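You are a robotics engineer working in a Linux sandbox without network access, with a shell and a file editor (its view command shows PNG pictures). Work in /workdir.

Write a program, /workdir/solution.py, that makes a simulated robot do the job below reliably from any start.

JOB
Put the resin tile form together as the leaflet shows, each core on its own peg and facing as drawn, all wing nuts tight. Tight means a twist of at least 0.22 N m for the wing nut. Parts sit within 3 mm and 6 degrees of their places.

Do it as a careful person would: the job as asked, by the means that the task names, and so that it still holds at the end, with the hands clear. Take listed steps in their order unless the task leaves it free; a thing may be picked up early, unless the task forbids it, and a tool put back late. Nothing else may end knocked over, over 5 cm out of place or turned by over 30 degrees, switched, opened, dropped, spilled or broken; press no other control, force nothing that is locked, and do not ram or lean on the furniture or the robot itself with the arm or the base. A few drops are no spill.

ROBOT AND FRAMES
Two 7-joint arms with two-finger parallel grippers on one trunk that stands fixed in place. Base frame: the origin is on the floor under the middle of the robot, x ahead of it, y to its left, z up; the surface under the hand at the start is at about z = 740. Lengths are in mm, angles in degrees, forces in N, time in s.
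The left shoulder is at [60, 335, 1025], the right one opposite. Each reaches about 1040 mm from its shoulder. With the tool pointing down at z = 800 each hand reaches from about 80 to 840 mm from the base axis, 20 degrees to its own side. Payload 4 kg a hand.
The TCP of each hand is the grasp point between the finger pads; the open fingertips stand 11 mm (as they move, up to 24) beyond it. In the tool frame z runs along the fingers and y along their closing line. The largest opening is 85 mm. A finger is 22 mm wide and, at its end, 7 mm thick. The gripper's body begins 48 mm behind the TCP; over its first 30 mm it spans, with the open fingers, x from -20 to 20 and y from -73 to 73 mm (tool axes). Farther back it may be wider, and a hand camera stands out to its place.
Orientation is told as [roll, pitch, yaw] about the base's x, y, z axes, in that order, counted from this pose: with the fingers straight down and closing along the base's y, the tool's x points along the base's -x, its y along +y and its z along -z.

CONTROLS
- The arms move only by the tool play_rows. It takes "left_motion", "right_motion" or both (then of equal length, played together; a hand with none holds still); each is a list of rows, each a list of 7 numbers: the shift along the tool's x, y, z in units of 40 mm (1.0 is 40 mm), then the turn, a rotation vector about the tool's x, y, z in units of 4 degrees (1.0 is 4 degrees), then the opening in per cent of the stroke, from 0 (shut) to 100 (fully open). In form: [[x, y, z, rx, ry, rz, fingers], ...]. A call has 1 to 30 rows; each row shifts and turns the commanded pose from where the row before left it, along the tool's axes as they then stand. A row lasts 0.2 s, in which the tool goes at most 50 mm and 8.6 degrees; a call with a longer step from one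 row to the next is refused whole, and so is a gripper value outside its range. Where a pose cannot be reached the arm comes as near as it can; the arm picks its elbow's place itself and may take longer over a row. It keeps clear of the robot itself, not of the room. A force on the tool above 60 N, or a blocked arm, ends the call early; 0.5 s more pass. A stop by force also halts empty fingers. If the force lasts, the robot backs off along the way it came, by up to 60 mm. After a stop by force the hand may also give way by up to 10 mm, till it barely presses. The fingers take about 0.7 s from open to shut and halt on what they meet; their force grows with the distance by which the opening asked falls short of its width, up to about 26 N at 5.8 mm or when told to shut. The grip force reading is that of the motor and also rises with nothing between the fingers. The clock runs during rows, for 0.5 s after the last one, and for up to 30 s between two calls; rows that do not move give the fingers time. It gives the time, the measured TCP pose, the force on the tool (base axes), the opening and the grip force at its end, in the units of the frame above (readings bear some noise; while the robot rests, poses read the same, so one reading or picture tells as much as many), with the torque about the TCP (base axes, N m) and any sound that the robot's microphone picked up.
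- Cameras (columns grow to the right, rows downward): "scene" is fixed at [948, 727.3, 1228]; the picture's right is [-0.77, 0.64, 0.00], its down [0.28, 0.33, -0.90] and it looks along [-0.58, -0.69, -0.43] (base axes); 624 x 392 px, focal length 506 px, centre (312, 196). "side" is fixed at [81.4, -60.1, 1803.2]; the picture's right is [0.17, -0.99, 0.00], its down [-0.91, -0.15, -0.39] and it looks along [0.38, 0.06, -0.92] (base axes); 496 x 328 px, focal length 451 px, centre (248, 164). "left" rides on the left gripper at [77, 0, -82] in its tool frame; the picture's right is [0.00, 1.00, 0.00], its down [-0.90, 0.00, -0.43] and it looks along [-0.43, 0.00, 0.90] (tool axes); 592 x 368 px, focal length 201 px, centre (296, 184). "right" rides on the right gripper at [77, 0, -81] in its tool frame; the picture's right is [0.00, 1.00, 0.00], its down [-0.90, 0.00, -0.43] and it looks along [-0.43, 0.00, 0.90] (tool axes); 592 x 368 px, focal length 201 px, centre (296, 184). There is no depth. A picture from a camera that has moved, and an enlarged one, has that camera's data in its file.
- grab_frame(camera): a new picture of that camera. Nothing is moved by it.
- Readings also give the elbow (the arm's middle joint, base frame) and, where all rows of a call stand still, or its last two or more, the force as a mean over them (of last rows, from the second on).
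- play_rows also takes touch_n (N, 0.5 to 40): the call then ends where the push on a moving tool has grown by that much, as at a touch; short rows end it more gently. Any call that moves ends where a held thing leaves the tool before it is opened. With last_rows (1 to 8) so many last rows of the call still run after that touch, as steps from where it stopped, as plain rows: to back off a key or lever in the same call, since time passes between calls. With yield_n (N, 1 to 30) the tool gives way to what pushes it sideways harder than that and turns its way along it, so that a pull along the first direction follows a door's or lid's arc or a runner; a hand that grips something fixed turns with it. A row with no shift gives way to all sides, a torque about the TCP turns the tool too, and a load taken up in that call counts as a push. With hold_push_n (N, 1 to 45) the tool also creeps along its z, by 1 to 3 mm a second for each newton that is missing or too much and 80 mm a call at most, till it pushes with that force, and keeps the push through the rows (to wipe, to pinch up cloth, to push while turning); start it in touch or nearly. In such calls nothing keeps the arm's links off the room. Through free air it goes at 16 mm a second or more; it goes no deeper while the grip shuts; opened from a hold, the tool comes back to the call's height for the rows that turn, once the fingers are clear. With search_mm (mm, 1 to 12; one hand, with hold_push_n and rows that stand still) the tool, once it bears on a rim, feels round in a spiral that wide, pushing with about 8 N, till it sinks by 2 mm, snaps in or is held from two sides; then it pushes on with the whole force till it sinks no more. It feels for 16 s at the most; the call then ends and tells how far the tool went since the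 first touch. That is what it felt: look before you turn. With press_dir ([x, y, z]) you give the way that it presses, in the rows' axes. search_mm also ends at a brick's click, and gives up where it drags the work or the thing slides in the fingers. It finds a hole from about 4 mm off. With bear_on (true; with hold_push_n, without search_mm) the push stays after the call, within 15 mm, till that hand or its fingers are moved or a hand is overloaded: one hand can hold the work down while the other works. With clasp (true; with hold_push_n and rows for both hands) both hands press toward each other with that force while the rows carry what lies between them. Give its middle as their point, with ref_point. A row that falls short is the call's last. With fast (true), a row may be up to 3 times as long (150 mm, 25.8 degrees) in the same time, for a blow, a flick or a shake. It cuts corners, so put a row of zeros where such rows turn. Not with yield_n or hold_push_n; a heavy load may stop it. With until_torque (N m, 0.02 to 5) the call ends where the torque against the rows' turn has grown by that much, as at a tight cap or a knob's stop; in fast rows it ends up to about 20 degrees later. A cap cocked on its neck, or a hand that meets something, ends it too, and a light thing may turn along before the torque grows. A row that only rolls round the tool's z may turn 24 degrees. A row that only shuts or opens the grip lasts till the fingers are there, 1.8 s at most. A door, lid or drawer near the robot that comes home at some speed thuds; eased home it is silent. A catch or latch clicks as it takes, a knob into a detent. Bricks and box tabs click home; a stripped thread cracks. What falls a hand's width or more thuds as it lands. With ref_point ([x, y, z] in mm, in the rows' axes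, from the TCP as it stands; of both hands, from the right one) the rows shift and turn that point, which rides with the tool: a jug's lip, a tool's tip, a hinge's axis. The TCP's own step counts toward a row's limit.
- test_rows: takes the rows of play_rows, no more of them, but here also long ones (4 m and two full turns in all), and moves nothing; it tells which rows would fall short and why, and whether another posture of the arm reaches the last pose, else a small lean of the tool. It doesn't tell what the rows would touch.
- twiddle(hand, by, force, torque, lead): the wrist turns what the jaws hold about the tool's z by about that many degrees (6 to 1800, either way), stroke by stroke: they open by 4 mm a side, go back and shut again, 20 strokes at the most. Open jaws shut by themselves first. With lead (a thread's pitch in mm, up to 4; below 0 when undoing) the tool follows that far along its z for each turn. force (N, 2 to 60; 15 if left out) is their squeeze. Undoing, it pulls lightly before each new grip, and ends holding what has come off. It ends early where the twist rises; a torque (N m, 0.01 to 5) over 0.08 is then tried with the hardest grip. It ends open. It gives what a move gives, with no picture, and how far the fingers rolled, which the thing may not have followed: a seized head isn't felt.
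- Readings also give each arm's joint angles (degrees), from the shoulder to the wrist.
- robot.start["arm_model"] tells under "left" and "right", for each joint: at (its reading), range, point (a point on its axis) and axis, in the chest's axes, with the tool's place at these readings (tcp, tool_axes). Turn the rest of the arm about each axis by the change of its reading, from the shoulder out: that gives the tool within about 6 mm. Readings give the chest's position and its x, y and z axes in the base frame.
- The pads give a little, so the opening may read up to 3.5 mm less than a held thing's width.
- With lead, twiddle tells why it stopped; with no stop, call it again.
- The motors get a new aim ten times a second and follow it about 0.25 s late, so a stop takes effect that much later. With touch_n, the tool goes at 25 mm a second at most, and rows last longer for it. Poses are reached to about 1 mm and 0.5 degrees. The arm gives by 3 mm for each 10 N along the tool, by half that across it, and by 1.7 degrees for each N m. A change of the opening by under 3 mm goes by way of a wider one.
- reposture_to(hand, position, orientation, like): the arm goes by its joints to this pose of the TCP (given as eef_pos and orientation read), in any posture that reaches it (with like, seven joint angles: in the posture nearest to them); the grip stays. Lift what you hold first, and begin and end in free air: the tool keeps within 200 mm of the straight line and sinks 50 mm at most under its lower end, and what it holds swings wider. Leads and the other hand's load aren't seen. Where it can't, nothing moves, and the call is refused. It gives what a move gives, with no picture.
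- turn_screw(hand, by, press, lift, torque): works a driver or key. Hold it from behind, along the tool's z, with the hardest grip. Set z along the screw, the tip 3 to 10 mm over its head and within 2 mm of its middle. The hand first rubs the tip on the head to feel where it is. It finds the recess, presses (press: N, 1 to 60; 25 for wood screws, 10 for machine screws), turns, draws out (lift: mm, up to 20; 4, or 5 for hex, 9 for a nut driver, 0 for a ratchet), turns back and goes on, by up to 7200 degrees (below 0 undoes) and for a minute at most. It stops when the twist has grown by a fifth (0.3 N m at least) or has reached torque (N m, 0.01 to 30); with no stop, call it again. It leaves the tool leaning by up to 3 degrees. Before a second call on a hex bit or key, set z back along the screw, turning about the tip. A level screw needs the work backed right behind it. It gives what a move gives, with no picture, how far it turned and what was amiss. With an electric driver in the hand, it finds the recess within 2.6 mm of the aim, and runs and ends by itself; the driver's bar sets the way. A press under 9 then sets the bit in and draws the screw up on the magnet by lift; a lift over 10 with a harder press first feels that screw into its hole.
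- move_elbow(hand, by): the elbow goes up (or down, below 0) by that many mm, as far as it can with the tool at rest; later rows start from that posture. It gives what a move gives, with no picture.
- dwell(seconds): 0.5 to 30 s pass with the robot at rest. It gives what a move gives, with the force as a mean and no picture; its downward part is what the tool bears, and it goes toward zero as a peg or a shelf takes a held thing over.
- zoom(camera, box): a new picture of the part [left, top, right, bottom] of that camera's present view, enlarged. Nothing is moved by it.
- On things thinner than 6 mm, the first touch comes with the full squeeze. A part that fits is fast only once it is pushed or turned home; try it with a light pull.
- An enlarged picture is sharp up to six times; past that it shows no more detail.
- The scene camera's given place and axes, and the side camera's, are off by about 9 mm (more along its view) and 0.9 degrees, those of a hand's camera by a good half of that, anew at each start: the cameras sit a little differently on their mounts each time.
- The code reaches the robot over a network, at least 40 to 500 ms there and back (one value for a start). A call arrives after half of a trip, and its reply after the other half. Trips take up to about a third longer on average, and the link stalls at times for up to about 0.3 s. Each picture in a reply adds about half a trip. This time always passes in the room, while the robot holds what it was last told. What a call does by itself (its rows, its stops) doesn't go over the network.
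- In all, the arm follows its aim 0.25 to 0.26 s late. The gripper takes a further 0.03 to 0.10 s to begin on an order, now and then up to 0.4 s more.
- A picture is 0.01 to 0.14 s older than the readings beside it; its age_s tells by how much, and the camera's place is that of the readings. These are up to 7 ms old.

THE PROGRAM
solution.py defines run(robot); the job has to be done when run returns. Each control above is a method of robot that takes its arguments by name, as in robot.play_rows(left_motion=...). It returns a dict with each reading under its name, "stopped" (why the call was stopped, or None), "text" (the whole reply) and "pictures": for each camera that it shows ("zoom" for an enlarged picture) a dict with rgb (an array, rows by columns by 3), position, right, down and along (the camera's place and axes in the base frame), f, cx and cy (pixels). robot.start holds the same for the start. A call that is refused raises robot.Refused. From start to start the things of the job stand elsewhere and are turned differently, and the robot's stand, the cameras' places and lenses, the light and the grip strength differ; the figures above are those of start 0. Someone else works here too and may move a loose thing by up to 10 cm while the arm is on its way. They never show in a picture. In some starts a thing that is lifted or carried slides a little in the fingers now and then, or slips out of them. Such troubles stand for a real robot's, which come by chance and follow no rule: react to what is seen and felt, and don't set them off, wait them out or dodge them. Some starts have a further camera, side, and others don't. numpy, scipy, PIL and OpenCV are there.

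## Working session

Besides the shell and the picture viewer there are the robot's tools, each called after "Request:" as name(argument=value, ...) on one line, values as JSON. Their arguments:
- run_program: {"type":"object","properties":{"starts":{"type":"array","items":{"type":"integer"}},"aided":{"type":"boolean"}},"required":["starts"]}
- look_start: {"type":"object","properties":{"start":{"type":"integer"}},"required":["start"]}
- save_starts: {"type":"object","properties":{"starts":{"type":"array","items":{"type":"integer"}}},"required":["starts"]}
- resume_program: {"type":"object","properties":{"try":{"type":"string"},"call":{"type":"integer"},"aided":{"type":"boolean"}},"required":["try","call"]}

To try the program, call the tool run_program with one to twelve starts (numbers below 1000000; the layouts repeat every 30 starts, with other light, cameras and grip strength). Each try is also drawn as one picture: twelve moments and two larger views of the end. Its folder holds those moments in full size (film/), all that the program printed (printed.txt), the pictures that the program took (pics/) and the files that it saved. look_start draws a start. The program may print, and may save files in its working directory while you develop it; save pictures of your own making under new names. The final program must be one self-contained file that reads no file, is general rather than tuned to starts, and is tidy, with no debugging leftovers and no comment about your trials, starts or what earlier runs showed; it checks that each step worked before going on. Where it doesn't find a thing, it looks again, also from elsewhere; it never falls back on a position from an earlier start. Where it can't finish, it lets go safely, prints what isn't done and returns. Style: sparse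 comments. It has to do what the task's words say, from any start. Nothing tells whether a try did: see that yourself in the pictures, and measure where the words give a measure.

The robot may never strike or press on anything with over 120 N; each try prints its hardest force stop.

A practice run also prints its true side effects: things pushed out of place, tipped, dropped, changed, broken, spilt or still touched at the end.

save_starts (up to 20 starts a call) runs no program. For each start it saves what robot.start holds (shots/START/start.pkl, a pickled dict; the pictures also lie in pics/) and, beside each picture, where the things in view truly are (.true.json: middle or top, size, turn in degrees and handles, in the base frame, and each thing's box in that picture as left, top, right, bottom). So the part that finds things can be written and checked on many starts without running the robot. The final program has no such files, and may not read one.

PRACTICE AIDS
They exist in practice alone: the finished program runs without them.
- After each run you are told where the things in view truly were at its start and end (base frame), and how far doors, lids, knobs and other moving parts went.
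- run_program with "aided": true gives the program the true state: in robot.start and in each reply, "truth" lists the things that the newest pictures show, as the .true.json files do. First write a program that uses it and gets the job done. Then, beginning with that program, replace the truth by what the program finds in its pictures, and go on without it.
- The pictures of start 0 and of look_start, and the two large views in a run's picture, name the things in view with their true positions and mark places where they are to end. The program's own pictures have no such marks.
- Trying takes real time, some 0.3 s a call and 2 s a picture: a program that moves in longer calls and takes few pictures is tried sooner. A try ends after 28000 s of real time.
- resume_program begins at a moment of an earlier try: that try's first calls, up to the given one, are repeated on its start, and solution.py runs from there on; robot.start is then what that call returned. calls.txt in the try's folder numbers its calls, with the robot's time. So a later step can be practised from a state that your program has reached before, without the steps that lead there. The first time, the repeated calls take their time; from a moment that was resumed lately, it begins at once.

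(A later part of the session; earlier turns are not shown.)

```bash
cd /workdir; F='candidate|settle|bearings|  locate|elbow|travel|stop call'; for f in runs/01[3-8]_start*/log.txt; do grep -E "^[0-9]+ " $f | grep -vE "$F" | grep -E -B1 -A4 "^[0-9]+ drag " | grep -E "located|drag" | cut -c1-140 | head -8 | sed "s/^/$(echo $f | cut -c6-16) /"; done | head -40; for s in 10 19 26; do grep -E "^[0-9]+ " runs/018_start$s/log.txt | grep -vE "$F" | grep -B5 "nut: the fingers did not" | grep -E "located|plan|gripped|touched" | cut -c1-150; done
```

```text
013_start17 1447 located clamp bar [459.6 -41.0 775.6]^[0.3 63.5]89.7 0.81 moved (18.16 1.44) true[54.4 157.0 33.4]y90t0 #112
013_start17 1447 drag [459.6 -41.0 811.6]v[-0 -0]180 [-28.19 10.26 0.00] 4.40
013_start17 1460 dragged [430.1 -28.6 806.0]v[0 -0]-180 F[0.0 0.5 -0.4]T[0.02 0.05 -0.03]
013_start17 1468 located clamp bar [454.4 -33.3 771.3]^[0.6 73.6]89.9 0.65 moved (23.56 10.15) true[-76.4 142.3 -11.3]y-141t180 #113
013_start17 1476 located clamp bar [455.1 -33.3 770.9]^[0.0 76.8]89.6 0.72 moved (0.75 3.23) true[-77.1 142.3 -10.9]y-141t180 #114
013_start17 1476 drag [455.1 -33.3 807.0]v[0 -0]180 [-30.00 0.00 0.00] 2.13
013_start17 1496 located clamp bar [458.6 -48.9 775.0]^[0.2 65.9]89.8 0.83 moved (16.48 10.87) true[55.4 163.9 34.0]y90t0 #115
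013_start17 1504 located clamp bar [458.1 -49.8 775.1]^[0.3 71.8]89.7 0.75 moved (1.00 5.87) true[55.9 164.8 33.9]y90t0 #116
016_start10 3449 located wing nut [612.2 -193.1 756.8]v[63 -0]3 0.61 moved (1.40 3.77) true[-65.2 361.1 66.2]y-108t0 #142
016_start10 3449 drag [612.2 -193.1 791.8]v[0 -0]90 [103.37 37.62 0.00] 1.92
016_start10 3477 dragged [716.2 -156.6 763.9]v[0 -0]90 F[-3.4 -2.3 6.7]T[0.01 0.09 0.01]
016_start10 3491 NOT located wing nut 14 0.12 #143
016_start10 3506 located wing nut [515.7 -67.6 761.7]v[-59 -3]3 0.95 moved (218.36 122.32) true[31.3 235.6 61.3]y-108t0 #144
016_start10 3697 NOT located wing nut 14 0.38 #148
016_start10 3697 drag [614.0 -151.4 791.5]v[0 0]105 [103.37 -37.62 0.00] 2.06
016_start10 3727 dragged [715.7 -188.3 763.9]v[0 0]105 F[-3.1 2.0 5.6]T[-0.02 0.02 -0.06]
016_start11 568 located divider [846.2 95.6 748.6]v[-1 54]83 0.97 moved (0.54 18.95) true[-159.2 -350.6 19.4]y-90t0 #33
016_start11 568 drag [834.1 95.6 786.8]v[-0 -30]90 [0.00 110.00 0.00] 10.86
016_start11 595 dragged [835.5 203.1 762.7]v[-0 -31]90 F[-0.7 -2.9 4.7]T[-0.11 -0.05 -0.05]
016_start11 605 NOT located divider 14 0.03 #34
016_start19 3328 located wing nut [602.5 -235.1 755.5]v[-67 0]-2 0.61 moved (6.15 129.21) true[-55.5 216.1 69.5]y174t0 #178
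016_start19 3328 drag [602.5 -235.1 790.1]v[-0 0]150 [55.00 -95.26 0.00] 2.54
016_start19 3355 dragged [657.9 -327.9 778.8]v[1 -0]150 F[-3.5 3.8 5.4]T[0.18 0.09 -0.02]
016_start19 4550 located wing nut [613.3 -104.2 756.1]v[64 -1]17 0.50 moved (2.67 9.54) true[-66.3 85.2 66.9]y25t0 #207
016_start19 4550 drag [613.3 -104.2 791.0]v[-0 0]150 [103.37 -37.62 0.00] 2.46
016_start19 4576 dragged [715.8 -139.8 763.9]v[0 -0]150 F[-3.2 0.4 5.9]T[0.03 0.06 0.01]
016_start19 4588 NOT located wing nut 14 0.00 #208
016_start19 4600 NOT located wing nut 115 0.28 #209
1237 plan right 25.82 None grasp [0.0 19.3 -6.2]^[60.0 -0.0]90.0 33.60 tool [681.1 -91.2 766.5]v[0 1]170
1259 gripped 0.20 33.60 [4.2 -0.5 -12.2]^[0.5 0.6]-0.3 F[1.1 -0.9 13.4]T[0.03 0.08 0.02]
2027 located wing nut [670.5 -143.4 746.8]v[-32 -49]-123 0.83 moved (0.57 1.10) true[-123.5 312.4 76.2]y-115t0 #103
2027 plan right 27.06 None grasp [0.0 21.3 -2.7]^[60.0 -0.0]90.0 33.60 tool [677.7 -148.2 766.4]v[1 1]147
2041 gripped 12.40 33.60 [0.3 -1.8 -6.9]^[0.1 0.1]0.1 F[-0.1 -0.6 7.3]T[0.04 0.06 -0.01]
1411 located wing nut [308.4 -265.9 747.5]^[18.7 -91.0]-80.3 0.64 moved (1.08 3.54) true[71.6 -104.1 1.5]y-16t0 #94
1411 plan right 26.39 None grasp [0.0 22.1 1.2]^[70.0 0.0]-90.0 33.60 tool [306.3 -267.1 769.5]v[-2 17]-168
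1428 gripped 15.80 33.60 [0.5 -0.6 -2.8]^[-0.2 0.1]-0.4 F[-0.3 -0.7 6.0]T[0.08 -0.04 0.00]
1359 plan right 26.17 None grasp [0.0 21.3 -2.7]^[60.0 -0.0]90.0 33.60 tool [690.3 -495.3 766.3]v[1 1]121
1372 gripped 12.10 33.60 [1.2 -1.3 -8.2]^[0.2 0.5]0.2 F[-0.9 -0.9 9.3]T[0.04 0.11 0.04]sed: -e expression #1, char 17: unknown option to 's'
sed: -e expression #1, char 17: unknown option to 's'
sed: -e expression #1, char 17: unknown option to 's'
sed: -e expression #1, char 17: unknown option to 's'
sed: -e expression #1, char 17: unknown option to 's'
sed: -e expression #1, char 17: unknown option to 's'
sed: -e expression #1, char 17: unknown option to 's'
sed: -e expression #1, char 17: unknown option to 's'
sed: -e expression #1, char 17: unknown option to 's'
sed: -e expression #1, char 17: unknown option to 's'
sed: -e expression #1, char 17: unknown option to 's'
sed: -e expression #1, char 17: unknown option to 's'
sed: -e expression #1, char 17: unknown option to 's'
sed: -e expression #1, char 17: unknown option to 's'
sed: -e expression #1, char 17: unknown option to 's'
```

```bash
cd /workdir; F='candidate|settle|  locate|elbow|travel|stop call'; grep -E "^[0-9]+ " runs/018_start23/log.txt | awk '$1>=1500 && $1<=1860' | grep -vE "$F|bearings" | grep -E -B2 -A4 "hub missed" | cut -c1-170; grep -E "^[0-9]+ " runs/018_start25/log.txt | grep -vE "$F" | grep -E -B5 -A4 "hub missed" | cut -c1-170;  grep -E "^[0-9]+ " runs/018_start16/log.txt | grep -vE "$F" | grep -E -B5 -A4 "hub missed" | cut -c1-170
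```

```text
1603 stroke 4 64.90 14.50 [-1.6 1.5 18.0]v[0 0]113 F[-9.5 12.0 0.9]T[0.34 0.15 -0.01] [263.00 233.00 1379.00]
1608   resync left [-10.5 3.4 -1.9]^[-0.7 -1.3]0.5
1610 hub missed 34.10
1624 located wing nut [478.1 217.6 826.9]^[-0.0 -0.0]25.9 0.63 moved (4.30 86.82) true[-1.1 -0.6 0.1]y28t0 #87
1634 located wing nut [477.9 217.9 825.8]^[0.2 0.5]26.8 0.70 moved (1.12 1.05) true[-0.9 -0.9 1.2]y28t0 #88
1634 nut False [-0.3 0.1 3.2]^[0.2 0.5]27.3
1634 ===== wing nut [-36.00 117.00 53.00] 1
--
1679 stroke 2 149.30 14.90 [-9.3 -4.0 16.5]v[-0 1]27 F[-24.9 -12.4 5.1]T[-0.19 0.40 0.00] [263.00 237.00 1380.00]
1684   resync left [19.0 -0.0 -1.9]^[-0.7 2.5]-0.8
1686 hub missed 0.00
1700 located wing nut [477.9 218.9 826.0]^[-0.3 0.6]-47.9 0.61 moved (3.64 74.17) true[-0.9 -0.9 -1.0]y-47t0 #90
1710 located wing nut [478.3 218.8 825.8]^[-0.1 -0.9]-47.7 0.57 moved (0.49 1.57) true[-1.3 -0.8 -0.8]y-47t0 #91
1710 nut False [0.1 1.0 3.2]^[-0.1 -0.9]-47.1
1710 ===== wing nut [-36.00 117.00 53.00] 2
--
1759 stroke 2 175.40 14.20 [-2.7 3.0 17.6]v[0 1]-47 F[-13.1 8.4 1.9]T[0.20 0.25 -0.02] [326.00 421.00 1339.00]
1764   resync left [10.5 -1.2 -2.0]^[0.3 1.6]0.2
1766 hub missed 24.00
1778 located wing nut [477.6 218.5 823.6]^[0.2 -0.3]30.3 0.68 moved (1.42 77.54) true[-0.6 -0.5 0.4]y-149t0 #93
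1790 located wing nut [478.0 218.8 822.9]^[-0.0 0.0]29.9 0.69 moved (0.84 0.53) true[-1.0 -0.8 1.1]y-149t0 #94
1790 nut False [-0.3 1.0 0.3]^[-0.0 -0.0]30.5
1790 ===== wing nut [-36.00 117.00 53.00] 3
1650   resync right [7.4 0.2 0.2]^[-0.1 0.5]-1.0
1657   resync right [14.1 -1.1 -0.1]^[-0.2 0.8]0.3
1657 stroke 9 107.30 14.40 [1.2 -6.8 17.3]v[-1 0]88 F[-2.4 -19.3 1.2]T[-0.37 0.07 0.03] [316.00 -238.00 1348.00]
1658   bearings [0.1 0.1 -0.1]^[-0.2 0.8]0.5
1662   resync right [13.5 -0.8 -1.4]^[-0.5 1.3]-1.0
1663 hub missed 0.00
1675 located wing nut [547.4 -166.6 824.2]^[-0.4 0.3]6.6 0.73 moved (1.81 81.34) true[1.6 233.6 -1.2]y171t0 #95
1683 located wing nut [547.4 -166.6 824.5]^[-0.4 0.1]6.7 0.70 moved (0.32 0.19) true[1.6 233.6 -1.5]y171t0 #96
1683 nut False [-0.2 -1.0 1.8]^[-0.4 0.1]6.8
1683 ===== wing nut [36.00 -117.00 53.00] 1
2509   resync right [9.4 -0.8 -1.2]^[0.3 1.0]-0.1
2514   resync right [19.7 -0.2 -1.6]^[0.1 0.6]0.7
2514 stroke 3 68.20 15.30 [4.6 -9.3 20.2]v[-0 -0]119 F[13.2 -18.1 -1.4]T[-0.30 -0.34 0.00] [338.00 -207.00 1320.00]
2517   bearings [0.7 -1.3 1.8]^[-0.0 0.6]0.7
2520   resync right [20.7 -1.8 0.0]^[0.5 1.5]-0.8
2522 hub missed 0.00
2534 located wing nut [596.9 -166.9 826.1]^[-0.1 -0.4]57.1 0.71 moved (3.29 61.39) true[0.1 234.9 -3.1]y-16t0 #142
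2541 located wing nut [596.8 -167.0 826.1]^[-0.3 0.3]57.0 0.72 moved (0.17 0.68) true[0.2 235.0 -3.1]y-16t0 #143
2541 nut False [0.3 -0.1 3.3]^[-0.3 0.3]57.2
2541 ===== wing nut [36.00 -117.00 53.00] 1
```

```bash
cd /workdir; grep -E "^[0-9]+ " runs/018_start25/log.txt | awk '$1>=1572 && $1<=1665' | cut -c1-150; grep -E "^[0-9]+ " runs/018_start16/log.txt | awk '$1>=2465 && $1<=2522' | cut -c1-150; sed -n '800,803p' runs/018_start25/calls.txt | cut -c1-300
```

```text
1572   bearings [-0.0 -0.2 -0.6]^[0.0 -0.1]0.0
1580 stroke 1 106.40 14.40 [0.3 -0.4 17.0]v[0 0]89 F[-1.5 -1.6 -0.5]T[-0.02 0.07 0.01] [317.00 -238.00 1349.00]
1581   bearings [-0.3 -0.6 -0.5]^[-0.2 -0.0]0.0
1589 stroke 2 110.30 14.40 [0.0 0.3 17.9]v[-0 -0]89 F[0.0 -0.4 1.3]T[-0.02 0.02 0.03] [315.00 -248.00 1348.00]
1590   bearings [-0.3 -0.0 -0.4]^[0.1 0.1]-0.0
1599 stroke 3 108.90 14.30 [-0.4 0.0 17.2]v[0 -0]88 F[0.9 -0.1 -3.5]T[-0.01 -0.01 -0.02] [315.00 -247.00 1345.00]
1601   bearings [0.1 0.7 -0.4]^[-0.1 -0.2]0.5
1608 stroke 4 107.10 14.20 [-0.4 -0.4 17.4]v[-0 0]88 F[-1.7 -1.4 0.0]T[0.04 0.00 0.04] [312.00 -234.00 1351.00]
1610   bearings [-0.2 -0.6 -1.1]^[-0.0 0.2]0.0
1617 stroke 5 109.10 14.50 [-0.2 -0.2 16.8]v[0 -0]88 F[-0.8 1.6 -0.3]T[0.00 -0.03 -0.06] [316.00 -244.00 1350.00]
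1619   bearings [0.7 0.0 0.5]^[0.2 -0.1]0.0
1626 stroke 6 109.10 14.50 [-0.4 -1.3 18.0]v[-0 0]88 F[-0.4 -4.3 0.4]T[-0.01 -0.01 0.03] [318.00 -243.00 1350.00]
1628   bearings [1.2 0.5 -0.6]^[-0.1 0.1]0.7
1636 stroke 7 107.30 14.30 [-0.5 -1.6 17.0]v[-0 0]88 F[1.4 -6.5 -0.2]T[-0.07 -0.04 0.05] [312.00 -233.00 1346.00]
1638   bearings [1.6 0.5 0.4]^[-0.0 0.4]0.2
1645 stroke 8 106.10 14.60 [0.2 -4.1 18.5]v[0 0]88 F[-3.7 -8.9 2.3]T[-0.11 -0.06 0.03] [312.00 -236.00 1350.00]
1647   bearings [4.0 -0.3 -1.1]^[-0.2 0.0]-0.1
1650   resync right [7.4 0.2 0.2]^[-0.1 0.5]-1.0
1657   resync right [14.1 -1.1 -0.1]^[-0.2 0.8]0.3
1657 stroke 9 107.30 14.40 [1.2 -6.8 17.3]v[-1 0]88 F[-2.4 -19.3 1.2]T[-0.37 0.07 0.03] [316.00 -238.00 1348.00]
1658   bearings [0.1 0.1 -0.1]^[-0.2 0.8]0.5
1662   resync right [13.5 -0.8 -1.4]^[-0.5 1.3]-1.0
1663 hub missed 0.00
2467   stop call 1549 stopped in row 11 (right hand): the force on the tool changed by as much as was asked; the commanded pose now lies on the row's 
2467 lowered True at [0.2 0.1 4.6]^[-0.1 0.1]-0.1 F[0.3 0.1 1.0]T[0.02 -0.06 0.02]
2470 thread [-1.6 -0.8 4.5]^[-0.1 0.2]-90.0 F[0.9 0.7 3.1]T[-0.01 0.00 0.03] None
2473 confirm 0.83 [-0.2 0.6 4.5]^[-0.1 0.2]-90.6 true[0.1 234.3 -4.3]y-16t0 #141
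2473   travel right [596.4 -166.9 870.7]v[0 -0]-61 12 0 True 0
2476     elbow [337.00 -260.00 1334.00] [16.00 43.00 -2.00 77.00 2.00 60.00 101.00] [159.00 64.00 -83.00 53.00] off 0.59
2478   bearings [-0.8 -2.0 2.8]^[0.0 -0.1]0.3
2484 stroke 0 51.90 13.90 [1.2 -1.1 18.0]v[-0 -0]119 F[3.5 -3.4 -0.2]T[0.01 -0.11 0.06] [319.00 -128.00 1289.00]
2486   bearings [1.5 -0.5 -0.7]^[0.1 0.1]0.7
2494 stroke 1 68.30 14.40 [1.9 -2.1 18.0]v[-0 -0]119 F[4.5 -2.0 0.0]T[-0.12 -0.12 0.02] [336.00 -208.00 1320.00]
2496   bearings [2.7 -0.6 -0.6]^[0.1 0.1]-0.2
2504 stroke 2 69.20 14.40 [2.6 -3.7 18.0]v[-0 -0]119 F[9.0 -7.4 0.3]T[-0.14 -0.18 0.05] [333.00 -211.00 1321.00]
2506   bearings [4.5 -0.5 -0.4]^[0.1 0.6]-0.1
2509   resync right [9.4 -0.8 -1.2]^[0.3 1.0]-0.1
2514   resync right [19.7 -0.2 -1.6]^[0.1 0.6]0.7
2514 stroke 3 68.20 15.30 [4.6 -9.3 20.2]v[-0 -0]119 F[13.2 -18.1 -1.4]T[-0.30 -0.34 0.00] [338.00 -207.00 1320.00]
2517   bearings [0.7 -1.3 1.8]^[-0.0 0.6]0.7
2520   resync right [20.7 -1.8 0.0]^[0.5 1.5]-0.8
2522 hub missed 0.00
800 1521.7 s test_rows
801 1525.1 s play_rows
802 1525.2 s zoom
803 1525.7 s test_rows
```

```bash
cd /workdir; F='candidate|settle|bearings|  locate|elbow|travel|stop call|stroke|slow|resync|last look|confirm|thread|goal '; for p in "10 1225 1400" "10 2020 2160" "19 1405 1540" "26 1350 1470"; do set -- $p; echo "-- $1"; grep -E "^[0-9]+ " runs/018_start$1/log.txt | awk -v a=$2 -v b=$3 '$1>=a && $1<=b' | grep -vE "$F" | sed -E 's/ true.*//; s/ \| slid.*//; s/ F\[.*//' | cut -c1-125 | head -19; done
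```

```text
-- 10
1228 form [-0.9 -0.3 0.0]^[0.0 0.0]0.2 0.88 #78
1228 ===== wing nut [36.00 117.00 53.00] 0
1237 located wing nut [676.5 -90.4 746.8]v[-10 -58]-100 0.85 moved (0.66 0.96)
1237 plan right 25.82 None grasp [0.0 19.3 -6.2]^[60.0 -0.0]90.0 33.60 tool [681.1 -91.2 766.5]v[0 1]170
1259 gripped 0.20 33.60 [4.2 -0.5 -12.2]^[0.5 0.6]-0.3
1262 PRINT wing nut: the fingers did not close on it; trying again
1262 ===== wing nut [36.00 117.00 53.00] 1
1269 located wing nut [675.9 -90.8 748.1]^[42.3 79.2]62.3 0.75 moved (1.51 36.16)
1277 located wing nut [675.7 -90.7 747.7]^[42.7 79.7]62.2 0.79 moved (0.44 0.59)
1277 plan right 10.09 None grasp [0.0 19.9 8.5]^[100.0 0.0]-90.0 33.60 tool [683.3 -94.9 767.5]v[5 9]-28
1292 gripped 34.30 33.60 [0.7 0.1 0.1]^[-0.0 -0.3]0.3
1303 in hand 34.30 0.86 [-0.2 0.5 -0.2][0.0 0.1 -0.1]
1303 put down [-100.0 -220.0 -2.8]^[-18.0 -31.2]-120.0 [422.2 -174.1 785.3]v[22 38]150 5.53
1312 lowered False at [0.4 -0.7 -0.6]^[0.1 -0.0]-0.0
1314 ===== wing nut [36.00 117.00 53.00] 2
1322 located wing nut [417.0 -169.7 764.8]^[-0.0 -0.0]-119.7 0.80 moved (5.51 0.26)
1322 plan left 2.23 0 grasp [-0.0 -0.0 18.8]v[0 -0]-90 33.60 tool [417.0 -169.7 783.5]v[-0 -0]150
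1340 gripped 33.60 33.60 [0.8 1.1 0.0]^[-0.1 -0.2]-0.0
1348 in hand 33.60 0.79 [1.2 0.6 0.7][-0.0 0.1 0.0]
-- 10
2027 located wing nut [670.5 -143.4 746.8]v[-32 -49]-123 0.83 moved (0.57 1.10)
2027 plan right 27.06 None grasp [0.0 21.3 -2.7]^[60.0 -0.0]90.0 33.60 tool [677.7 -148.2 766.4]v[1 1]147
2041 gripped 12.40 33.60 [0.3 -1.8 -6.9]^[0.1 0.1]0.1
2044 PRINT wing nut: the fingers did not close on it; trying again
2044 ===== wing nut [-36.00 -117.00 53.00] 1
2053 located wing nut [669.9 -140.0 747.8]^[48.4 76.8]58.4 0.72 moved (3.65 30.23)
2064 located wing nut [669.3 -139.9 747.4]^[48.0 77.4]59.1 0.80 moved (0.73 0.62)
2064 plan right 10.19 None grasp [0.0 19.2 12.4]^[100.0 -0.0]-90.0 33.60 tool [680.1 -147.0 766.3]v[7 9]-32
2076 touched at True [-0.2 0.8 1.7]^[-0.1 -0.0]-0.1
2078 gripped 34.00 33.60 [0.2 0.8 0.1]^[-0.1 -0.0]-0.2
2090 in hand 34.00 0.89 [-0.5 0.5 -0.4][0.0 -0.1 -0.1]
2090 put down [-100.0 -220.0 -2.8]^[-18.0 -31.2]-120.0 [419.3 -172.4 788.1]v[22 38]150 5.49
2098 lowered False at [-0.1 -1.0 -0.3]^[-0.0 0.0]0.1
2101 ===== wing nut [-36.00 -117.00 53.00] 2
2108 located wing nut [416.7 -169.1 764.8]^[-0.0 -0.0]-119.5 0.84 moved (5.37 0.36)
2108 plan left 2.23 10 grasp [0.0 0.0 18.8]v[-0 -0]-90 33.60 tool [416.7 -169.1 783.5]v[-0 -0]150
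2130 gripped 33.90 33.60 [-0.3 0.4 -0.2]^[0.2 0.0]0.0
2136 in hand 33.90 0.87 [1.1 0.4 0.6][0.0 0.2 -0.0]
2144 lowered True at [0.7 0.4 5.7]^[-0.1 -0.2]0.0
-- 19
1411 located wing nut [308.4 -265.9 747.5]^[18.7 -91.0]-80.3 0.64 moved (1.08 3.54)
1411 plan right 26.39 None grasp [0.0 22.1 1.2]^[70.0 0.0]-90.0 33.60 tool [306.3 -267.1 769.5]v[-2 17]-168
1428 gripped 15.80 33.60 [0.5 -0.6 -2.8]^[-0.2 0.1]-0.4
1431 PRINT wing nut: the fingers did not close on it; trying again
1431 ===== wing nut [-36.00 117.00 53.00] 1
1439 located wing nut [298.7 -264.0 747.0]^[-87.9 -20.8]-167.5 0.72 moved (9.88 88.47)
1446 located wing nut [299.3 -263.7 747.1]^[-86.8 -23.9]-161.2 0.69 moved (0.62 4.66)
1446 plan left 10.68 None grasp [0.0 20.6 12.7]^[100.0 -0.0]-90.0 33.60 tool [297.1 -251.2 767.7]v[-11 1]106
1462 gripped 34.20 33.60 [1.0 -0.5 0.4]^[-0.2 0.0]0.2
1470 in hand 34.20 0.85 [-0.1 -0.6 -0.4][0.0 0.1 0.0]
1470 put down [-100.0 -220.0 -2.8]^[-18.0 31.2]120.0 [403.4 -124.9 788.1]v[22 -38]30 5.36
1478 lowered False at [-0.8 -1.2 0.1]^[-0.2 -0.0]0.1
1480 ===== wing nut [-36.00 117.00 53.00] 2
1486 located wing nut [407.5 -124.0 764.2]^[-0.0 -0.0]115.1 0.76 moved (6.56 4.88)
1486 plan left 2.23 0 grasp [-0.0 -0.0 18.8]v[0 -0]90 33.60 tool [407.5 -124.0 782.9]v[-0 -0]-155
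1498 gripped 33.70 33.60 [-0.8 0.7 -0.6]^[-0.1 0.3]-0.1
1505 in hand 33.70 0.65 [-0.2 -0.5 -0.3][-0.1 -0.1 0.1]
1511 lowered True at [0.3 0.7 12.9]^[-0.5 0.0]0.1
1522 searched [1.8 -2.2 3.9]^[-0.7 -0.0]-90.2
-- 26
1359 located wing nut [685.8 -487.8 746.7]v[-51 -30]-149 0.77 moved (0.71 2.84)
1359 plan right 26.17 None grasp [0.0 21.3 -2.7]^[60.0 -0.0]90.0 33.60 tool [690.3 -495.3 766.3]v[1 1]121
1372 gripped 12.10 33.60 [1.2 -1.3 -8.2]^[0.2 0.5]0.2
1377 PRINT wing nut: the fingers did not close on it; trying again
1377 ===== wing nut [36.00 -117.00 53.00] 1
1385 located wing nut [686.0 -487.5 748.2]^[84.9 30.4]20.1 0.78 moved (1.64 32.71)
1395 located wing nut [686.2 -487.4 747.6]^[84.7 30.6]18.3 0.76 moved (0.64 1.96)
1395 plan right 9.71 None grasp [0.0 21.3 8.8]^[100.0 -0.0]-90.0 33.60 tool [689.7 -495.4 768.9]v[9 5]-70
1407 gripped 33.80 33.60 [-0.9 0.6 -1.2]^[0.2 -0.3]0.1
1418 in hand 33.80 0.88 [0.1 0.1 0.0][-0.0 0.1 -0.0]
1418 put down [-120.0 -180.0 -2.8]^[-31.2 -18.0]-150.0 [448.1 -240.5 788.6]v[38 22]120 5.86
1426 lowered False at [1.4 -0.1 -0.9]^[-0.0 -0.3]0.3
1429 ===== wing nut [36.00 -117.00 53.00] 2
1438 located wing nut [443.5 -235.7 764.7]^[0.0 -0.0]-148.6 0.81 moved (5.37 1.14)
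1438 plan right 2.34 0 grasp [0.0 0.0 18.8]v[-0 -0]-90 33.60 tool [443.5 -235.7 783.4]v[0 -0]121
1451 gripped 33.70 33.60 [-0.0 -0.1 0.1]^[-0.1 0.1]-0.2
1461 in hand 33.70 0.81 [1.1 0.2 0.5][-0.0 0.1 0.0]
1469 lowered True at [0.6 0.4 5.7]^[-0.1 0.1]-0.0
```

```bash
cd /workdir; wc -l src/*.py; cat src/a_head.py src/b_shapes.py
```

```text
    92 src/a_head.py
   241 src/b_shapes.py
   268 src/c_arm.py
   364 src/d_vision.py
   275 src/e_planner.py
   333 src/f_bench.py
   203 src/g_hands.py
   235 src/h_job.py
    76 src/z_debug.py
  2087 total
"""Assembles the resin tile form: liner, walls, dividers, cores, clamp bars, wing nuts.

Poses are 4x4 matrices, lengths mm, angles degrees. The form's frame lies in the middle of the
base plate's top, x towards its back, y along its length.
"""
import collections
import functools
import itertools

import cv2
import numpy as np
from scipy import ndimage
from scipy.optimize import least_squares
from scipy.spatial import ConvexHull
from scipy.spatial.transform import Rotation

X, Y, Z = np.eye(3)
ORIGIN = np.zeros(3)
DOWN = np.diag([-1.0, 1.0, -1.0])
inverse = np.linalg.inv


class Trouble(Exception):
    """A step did not work out; it may be tried again."""


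# ---------------------------------------------------------------- geometry

def unit(v):
    v = np.asarray(v, float)
    return v / np.maximum(np.linalg.norm(v, axis=-1, keepdims=True), 1e-9)


def turn(vector):
    vector = np.array(vector, float)
    return Rotation.from_rotvec(vector.reshape(-1, 3), degrees=True).as_matrix().reshape(*vector.shape, 3)


def turn_vector(R):
    return Rotation.from_matrix(R).as_rotvec(degrees=True)


def pose(p=(0, 0, 0), R=np.eye(3)):
    T = np.zeros((*np.broadcast_shapes(np.shape(p)[:-1], np.shape(R)[:-2]), 4, 4))
    T[..., :3, :3], T[..., :3, 3], T[..., 3, 3] = R, p, 1
    return T


def apply(T, points):
    return np.asarray(points, float) @ T[:3, :3].T + T[:3, 3]


def shifted(T, by):
    return pose(T[..., :3, 3] + by, T[..., :3, :3])


def angle(a, b):
    return np.degrees(np.arccos(np.clip((unit(a) * unit(b)).sum(-1), -1, 1)))


def apart(A, B):
    """The distance and the angle between poses."""
    cosine = ((A[..., :3, :3] * B[..., :3, :3]).sum((-1, -2)) - 1) / 2
    return np.linalg.norm(A[..., :3, 3] - B[..., :3, 3], axis=-1), np.degrees(np.arccos(np.clip(cosine, -1, 1)))


def wrap(degrees):
    return (degrees + 180) % 360 - 180


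def heading(degrees):
    return np.array([np.cos(np.radians(degrees)), np.sin(np.radians(degrees)), 0.0])


def swing(a, b):
    """The rotation vector of the shortest turn from direction a to b."""
    return unit(np.cross(a, b)) * angle(a, b)[..., None]


def lean_and_yaw(R):
    lean = swing(-Z, R[:, 2])
    level = turn(-lean) @ R @ DOWN
    return lean, np.degrees(np.arctan2(level[1, 0], level[0, 0]))


def tool_turn(lean, yaw):
    return turn(lean) @ turn(np.multiply.outer(yaw, Z)) @ DOWN


def box_corners(low, high):
    return np.array(list(itertools.product(*zip(low, high))), float)


# ---------------------------------------------------------------- shapes

def circle(radius, x=0.0, y=0.0, sides=24):
    return np.array([radius * heading(a)[:2] + [x, y] for a in np.arange(sides) * 360 / sides])


def rectangle(length, width, x=0.0, y=0.0):
    return np.array([[1, 1], [-1, 1], [-1, -1], [1, -1]]) * [length / 2, width / 2] + [x, y]


def lifted(outline, z):
    return np.column_stack([outline, np.full(len(outline), float(z))])


def spins(axis, count):
    return [turn(axis * 360 * k / count) for k in range(count)]


class Prism:
    """An outline, anticlockwise, drawn out along z, with holes or prints on its ends and a bevelled top."""

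    def __init__(self, outline, low, high, top_marks=(), bottom_marks=(), bevel=0.0, worth=(0.5, 1, 1), frame=np.eye(4)):
        self.top, self.bottom, self.marks = lifted(outline, high), lifted(outline, low), (top_marks, bottom_marks)
        self.bevel, self.worth, self.frame = bevel, np.array(worth), frame
        local = np.vstack([self.top, self.bottom])
        self.corners = apply(frame, local)
        self.planes = np.unique(ConvexHull(self.corners).equations.round(6), axis=0)
        self.box = frame @ pose((local.min(0) + local.max(0)) / 2)
        self.half = np.ptp(local, axis=0) / 2

    def depth(self, points):
        """How far the points lie outside its hull; below zero inside."""
        return (points @ self.planes[:, :3].T + self.planes[:, 3]).max(-1)

    def edges(self):
        """Two ends, two face normals, and what the edge counts with both faces, the first or the second in sight."""
        def rim(loop, first, second, worth):
            return zip(loop, np.roll(loop, -1, 0), *np.broadcast_arrays(first, second, worth, loop)[:3])

        def outward(loop):
            return unit(np.cross(np.roll(loop, -1, 0) - loop, Z))

        sides, shoulder = outward(self.top), self.top - self.bevel * Z
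        before, sharp, smooth = np.roll(sides, 1, 0), self.worth, self.worth * [0, 1, 1]
        yield from rim(self.bottom, -Z, sides, sharp)
        if self.bevel:
            inset = self.bevel * (sides + before) / (1 + (sides * before).sum(1, keepdims=True))
            yield from rim(self.top - inset, Z, unit(sides + Z), sharp)
            yield from rim(shoulder, unit(sides + Z), sides, smooth)
        else:
            yield from rim(self.top, Z, sides, sharp)
        for marks, end, cap in zip(self.marks, (self.top, self.bottom), (Z, -Z)):
            for mark in marks:
                loop = lifted(mark, end[0, 2])
                yield from rim(loop, cap, -outward(loop), (2, 2, 0))
        for a, b, first, second in zip(self.bottom, shoulder, before, sides):
            bulging = sharp if angle(first, second) > 35 and not self.bevel else smooth
            yield a, b, first, second, bulging if np.cross(first, second)[2] > 0 else (0.3, 0, 0)


Pinch = collections.namedtuple('Pinch', 'axis width middle half offsets penalty', defaults=((0,), 0))


class Shape:
    """prisms give the edges, solids the convex pieces, rests the ways it can lie (the right one first).

    A pinch is a pair of faces to hold it by; topples is the lean from which it still falls into a rest.
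    keys counts the turns that look alike although the hidden square socket differs.
    """

    def __init__(self, name, prisms, solids=None, colour=None, symmetries=(np.eye(3),), rests=(np.eye(3),),
                 pinches=(), topples=0, keys=1):
        self.name, self.prisms, self.solids, self.colour = name, prisms, solids or prisms, colour
        self.symmetries, self.rests = np.array(symmetries), np.array(rests)
        self.pinches, self.topples, self.keys = pinches, topples, keys
        corners = np.vstack([solid.corners for solid in self.solids])
        self.corners = corners[ConvexHull(corners).vertices]
        self.radius, self.bounds = np.linalg.norm(corners, axis=1).max(), np.array([corners.min(0), corners.max(0)])
        self.spacing = 1.2 + self.radius / 30
        body = self.solids[0].corners
        self.inside = 0.6 * body[::1 + len(body) // 17] + 0.4 * body.mean(0)

    def edges(self):
        """Samples of the edges: point, direction, two face normals, worth."""
        samples = []
        for prism in self.prisms:
            R = prism.frame[:3, :3]
            for a, b, first, second, worth in prism.edges():
                length = np.linalg.norm(b - a)
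                count = int(length / self.spacing) + 1
                samples += [(apply(prism.frame, a + (b - a) * (k + 0.5) / count), R @ unit(b - a), R @ first,
                             R @ second, np.multiply(worth, length / count)) for k in range(count)]
        edges = np.array(samples)
        for solid in self.solids if len(self.prisms) > 1 else ():
            edges = edges[solid.depth(edges[:, 0]) > -0.5]
        return edges

    def sketch(self):
        """Fewer samples that stand for all of them."""
        count = int(np.clip(2 * self.radius, 100, 200))
        worth = self.edges[:, 4].sum(1) * np.sqrt(1.001 - (self.edges[:, 2] * self.edges[:, 3]).sum(1))
        chosen = np.searchsorted(np.cumsum(worth), (np.arange(count) + 0.5) * worth.sum() / count)
        sketch = self.edges[chosen]
        sketch[:, 4] *= worth.sum() / count / worth[chosen, None]
        return sketch


class Thing:
    def __init__(self, shape, T, score=0.0, evidence=0.0):
        self.shape, self.T, self.score, self.evidence = shape, T, score, evidence
        self.views, self.tried, self.moves, self.misses, self.handled = [], set(), 0, 0, False

    def adopt(self, found):
        """Takes over a measured pose, keeping track of which of its like sides is which."""
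        twins = found.T @ pose(R=self.shape.symmetries)
        self.T, self.score = twins[apart(twins, self.T)[1].argmin()], found.score

    def offset(self, T):
        """How far it is from this pose, in distance and angle, like sides taken as the same."""
        distances, angles = apart(T @ pose(R=self.shape.symmetries), self.T)
        return distances[0], 0.0 if self.shape is ROUND and angles.min() < 9 else angles.min()

    @property
    def toppled(self):
        return angle(self.shape.symmetries[:, 2], self.T[2, :3]).min() > 50

    @property
    def centre(self):
        return self.T[:3, 3]

    @property
    def corners(self):
        return apply(self.T, self.shape.corners)


def block(x, y, z):
    return Prism(rectangle(x[1] - x[0], y[1] - y[0], np.mean(x), np.mean(y)), *z)


FLIPS = [np.eye(3), turn(180 * X), turn(180 * Y), turn(180 * Z)]
PEGS = (75, 25, -25, -75)
GROOVES = (100, 50, 0, -50, -100)
STUDS = [(x, y) for y in (117, -117) for x in (36, -36)]
TABLE, MAT, TABLE_FRONT = -30, -15, -218
STUD_TOP, NUT_SEAT, THREAD = 57, 53, 1.0

stripes = [rectangle(8.4, 70.4, -52, y) for y in (75.1, -75.1)]
PLATE = Shape('base plate',
              [Prism(rectangle(119.4, 279.4), MAT, 0, stripes, worth=(0, 0.15, 0.15))]
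              + [Prism(rectangle(7.8, 7.8, 0, y), 0, 18, bevel=1.15, worth=(3, 1, 1)) for y in PEGS]
              + [Prism(circle(2.8, x, y, 16), 0, STUD_TOP, bevel=0.7, worth=(4, 1, 1)) for x, y in STUDS],
              colour='grey')

BOARD = Shape('board', [block((-180, 140), (-420, 420), (TABLE, MAT)), block((33, 117), (-387, -191), (MAT, -7)),
                        block((-126, 86), (288, 342), (MAT, -8))]
              + [block(x, (-105, 105), (MAT, -7)) for x in ((-71.5, -61.5), (61.5, 71.5))]
              + [block((-45, 45), y, (MAT, -7)) for y in ((-151.5, -141.5), (141.5, 151.5))])

TABLETOP = Shape('table', [block((-900, 900), (-1500, 1500), (TABLE - 200, TABLE))])

PLAN, PLAN_SCALE = np.array([133.8, -104.7, 0]), 0.434
prints = [rectangle(121, 51.8, *PLAN[:2])] + [rectangle(*size, 0, -11.7) for size in ((401, 88), (134, 263), (401, 263))]
LEAFLET = Shape('leaflet', [Prism(rectangle(420, 301.5), -4, 0, prints, worth=(1, 1, 0))],
                [block((-213, 213), (-163, 153), (-40, 0))], rests=[turn(60 * X)])

liner_holes = [rectangle(9.7, 9.7, x) for x in PEGS]
LINER = Shape('liner', [Prism(rectangle(212, 54), -3.7, 3.7, liner_holes, liner_holes)], colour='pink',
              symmetries=FLIPS, pinches=[Pinch(Y, 54, ORIGIN, (20, 0, 4), (0, 40))], topples=30)

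wall_holes = [circle(3.6, x) for x in (117, -117)]
wall_outline = [(-129.9, 8), (-129.9, -8), (129.9, -8), (129.9, 8)] + [
    (x + dx, y) for x in GROOVES for dx, y in ((3.7, 8), (3.7, 3), (-3.7, 3), (-3.7, 8))]
WALL = Shape('wall', [Prism(wall_outline, -16.6, 16.6, wall_holes, wall_holes)], colour='grey',
             symmetries=spins(Y, 2), rests=[np.eye(3), turn(90 * X), turn(-90 * X)], topples=12,
             pinches=[Pinch(Y, 16, ORIGIN, (20, 0, 17), (0, 25, -25, 50, -50, 75, -75)),
                      Pinch(Z, 34, ORIGIN, (20, 8, 0), (0, 40, -40, 80, -80))])

DIVIDER = Shape('divider', [Prism(rectangle(63.8, 5.9), -12.8, 12.8)], colour='grey', symmetries=FLIPS,
                rests=[np.eye(3), turn(90 * X)], topples=0,
                pinches=[Pinch(Y, 6, ORIGIN, (16, 0, 13), (0, 16)), Pinch(X, 64, ORIGIN, (0, 3, 13)),
                         Pinch(Z, 26, ORIGIN, (12, 3, 0), (0, 20))])

bar_holes = [circle(4.05, x) for x in (36, -36)]
bar_outline = [3 * heading(90 * k + a)[:2] + c for k, c in enumerate(rectangle(93.6, 15.6)) for a in (0, 30, 60, 90)]
BAR = Shape('clamp bar', [Prism(bar_outline, -4.85, 4.85, bar_holes, bar_holes)], symmetries=FLIPS,
            rests=[np.eye(3), turn(90 * X)], topples=50,
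            pinches=[Pinch(Y, 22, ORIGIN, (13, 0, 5), (0, 18, -18, 35, -35)),
                     Pinch(Z, 10, ORIGIN, (13, 11, 0), (0, 35, -35))])

wing = [(5.8, 0.6), (6.9, -5.7), (15.1, -2), (16.6, 3.1), (16.8, 6.6), (15.6, 8.5), (12.1, 8.9), (8.6, 7.9)]
NUT = Shape('wing nut',
            [Prism(circle(7.5), -9, -1, [], [circle(3.3)]),
             Prism(circle(5.5, sides=12), -2, 0, [circle(3.3)], worth=(0, 0.3, 0.3))]
            + [Prism(wing, -1.65, 1.65, frame=pose(R=R @ turn(90 * X))) for R in spins(Z, 2)],
            symmetries=spins(Z, 2), rests=[np.eye(3), turn(121 * X)], topples=36,
            pinches=[Pinch(Y, 15, -5 * Z, (0, 0, 4)), Pinch(X, 33.6, 5 * Z, (0, 1.5, 2.5))])


def core(colour, outline, sides, lies, pinches, solids=None):
    prisms = [Prism(outline, -19.8, 19.8, bottom_marks=[rectangle(9.2, 9.2)])]
    rests = [np.eye(3)] + [turn(90 * Y) @ turn(Z * a) for a in lies] + [turn(180 * X)]
    pinches = pinches + [Pinch(Z, 40, ORIGIN, (7, 7, 0))]
    return Shape(f'{colour} core', prisms, solids, colour, spins(Z, sides), rests, pinches, 8, sides // np.gcd(sides, 4))


triangle = [R[:2, :2] @ (14.65, y) for R in spins(Z, 3) for y in (-1.75, 1.75)]
cross = [R[:2, :2] @ p for R in spins(Z, 4) for p in ((13.8, -6.8), (13.8, 6.8), (6.8, 6.8))]
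TRIANGLE = core('red', triangle, 3, [60, 180, 300],
                [Pinch(X, 23.5, 2.9 * X, (0, 1.7, 20)), Pinch(Y, 27.1, -5.8 * X, (0, 0, 20), penalty=2)])
ROUND = core('green', circle(13), 24, [0, 30, 60], [Pinch(Y, 26, ORIGIN, (0, 0, 20))])
DIAMOND = core('yellow', circle(15.4, sides=4), 4, [45], [Pinch(heading(45), 22, ORIGIN, (8, 8, 20))],
               [Prism(rectangle(21.8, 21.8), -19.8, 19.8, frame=pose(R=turn(45 * Z)))])
CROSS = core('blue', cross, 4, [0, 45],
             [Pinch(Y, 27.6, ORIGIN, (6.8, 0, 20)), Pinch(heading(45), 29.1, ORIGIN, (0, 0, 20), penalty=1)],
             [Prism(rectangle(*size), -19.8, 19.8) for size in ((27.6, 13.6), (13.6, 27.6))])
CORES = [TRIANGLE, ROUND, DIAMOND, CROSS]


def fingertip(width):
    """How far the fingertips stand beyond the TCP at this opening."""
    return np.sqrt(57.15 ** 2 - (width / 2 - 5.2) ** 2) - 32.7


def gripper_boxes(width, gap=0.0):
    """Low and high corners in the tool frame, the four of the fingers first; gap opens each finger further."""
    tip, inner, outer = fingertip(width), width / 2, width / 2 + gap
    finger = np.array([[(-11, inner, tip - 38), (11, outer + 7.5, tip)],
                       [(-7.5, inner, tip - 46), (7.5, outer + 14.3, tip - 6.5)]])
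    links = max(outer + 34, 68)
    return np.vstack([finger, np.sort(finger * [1, -1, 1], axis=1),
                      [[(-21, -links, -98), (21, links, fingertip(2 * outer) - 42)],
                       [(-56, -20, -123), (0, 20, -81)], [(60, -28, -120), (101, 28, -78)],
                       [(-42, -46, -168), (81, 46, -100)], [(-49, -49, -360), (49, 49, -160)]]])


@functools.lru_cache
def fingers(width):
    return Shape('fingers', [block(*box.T) for box in gripper_boxes(width)[:4]])
```

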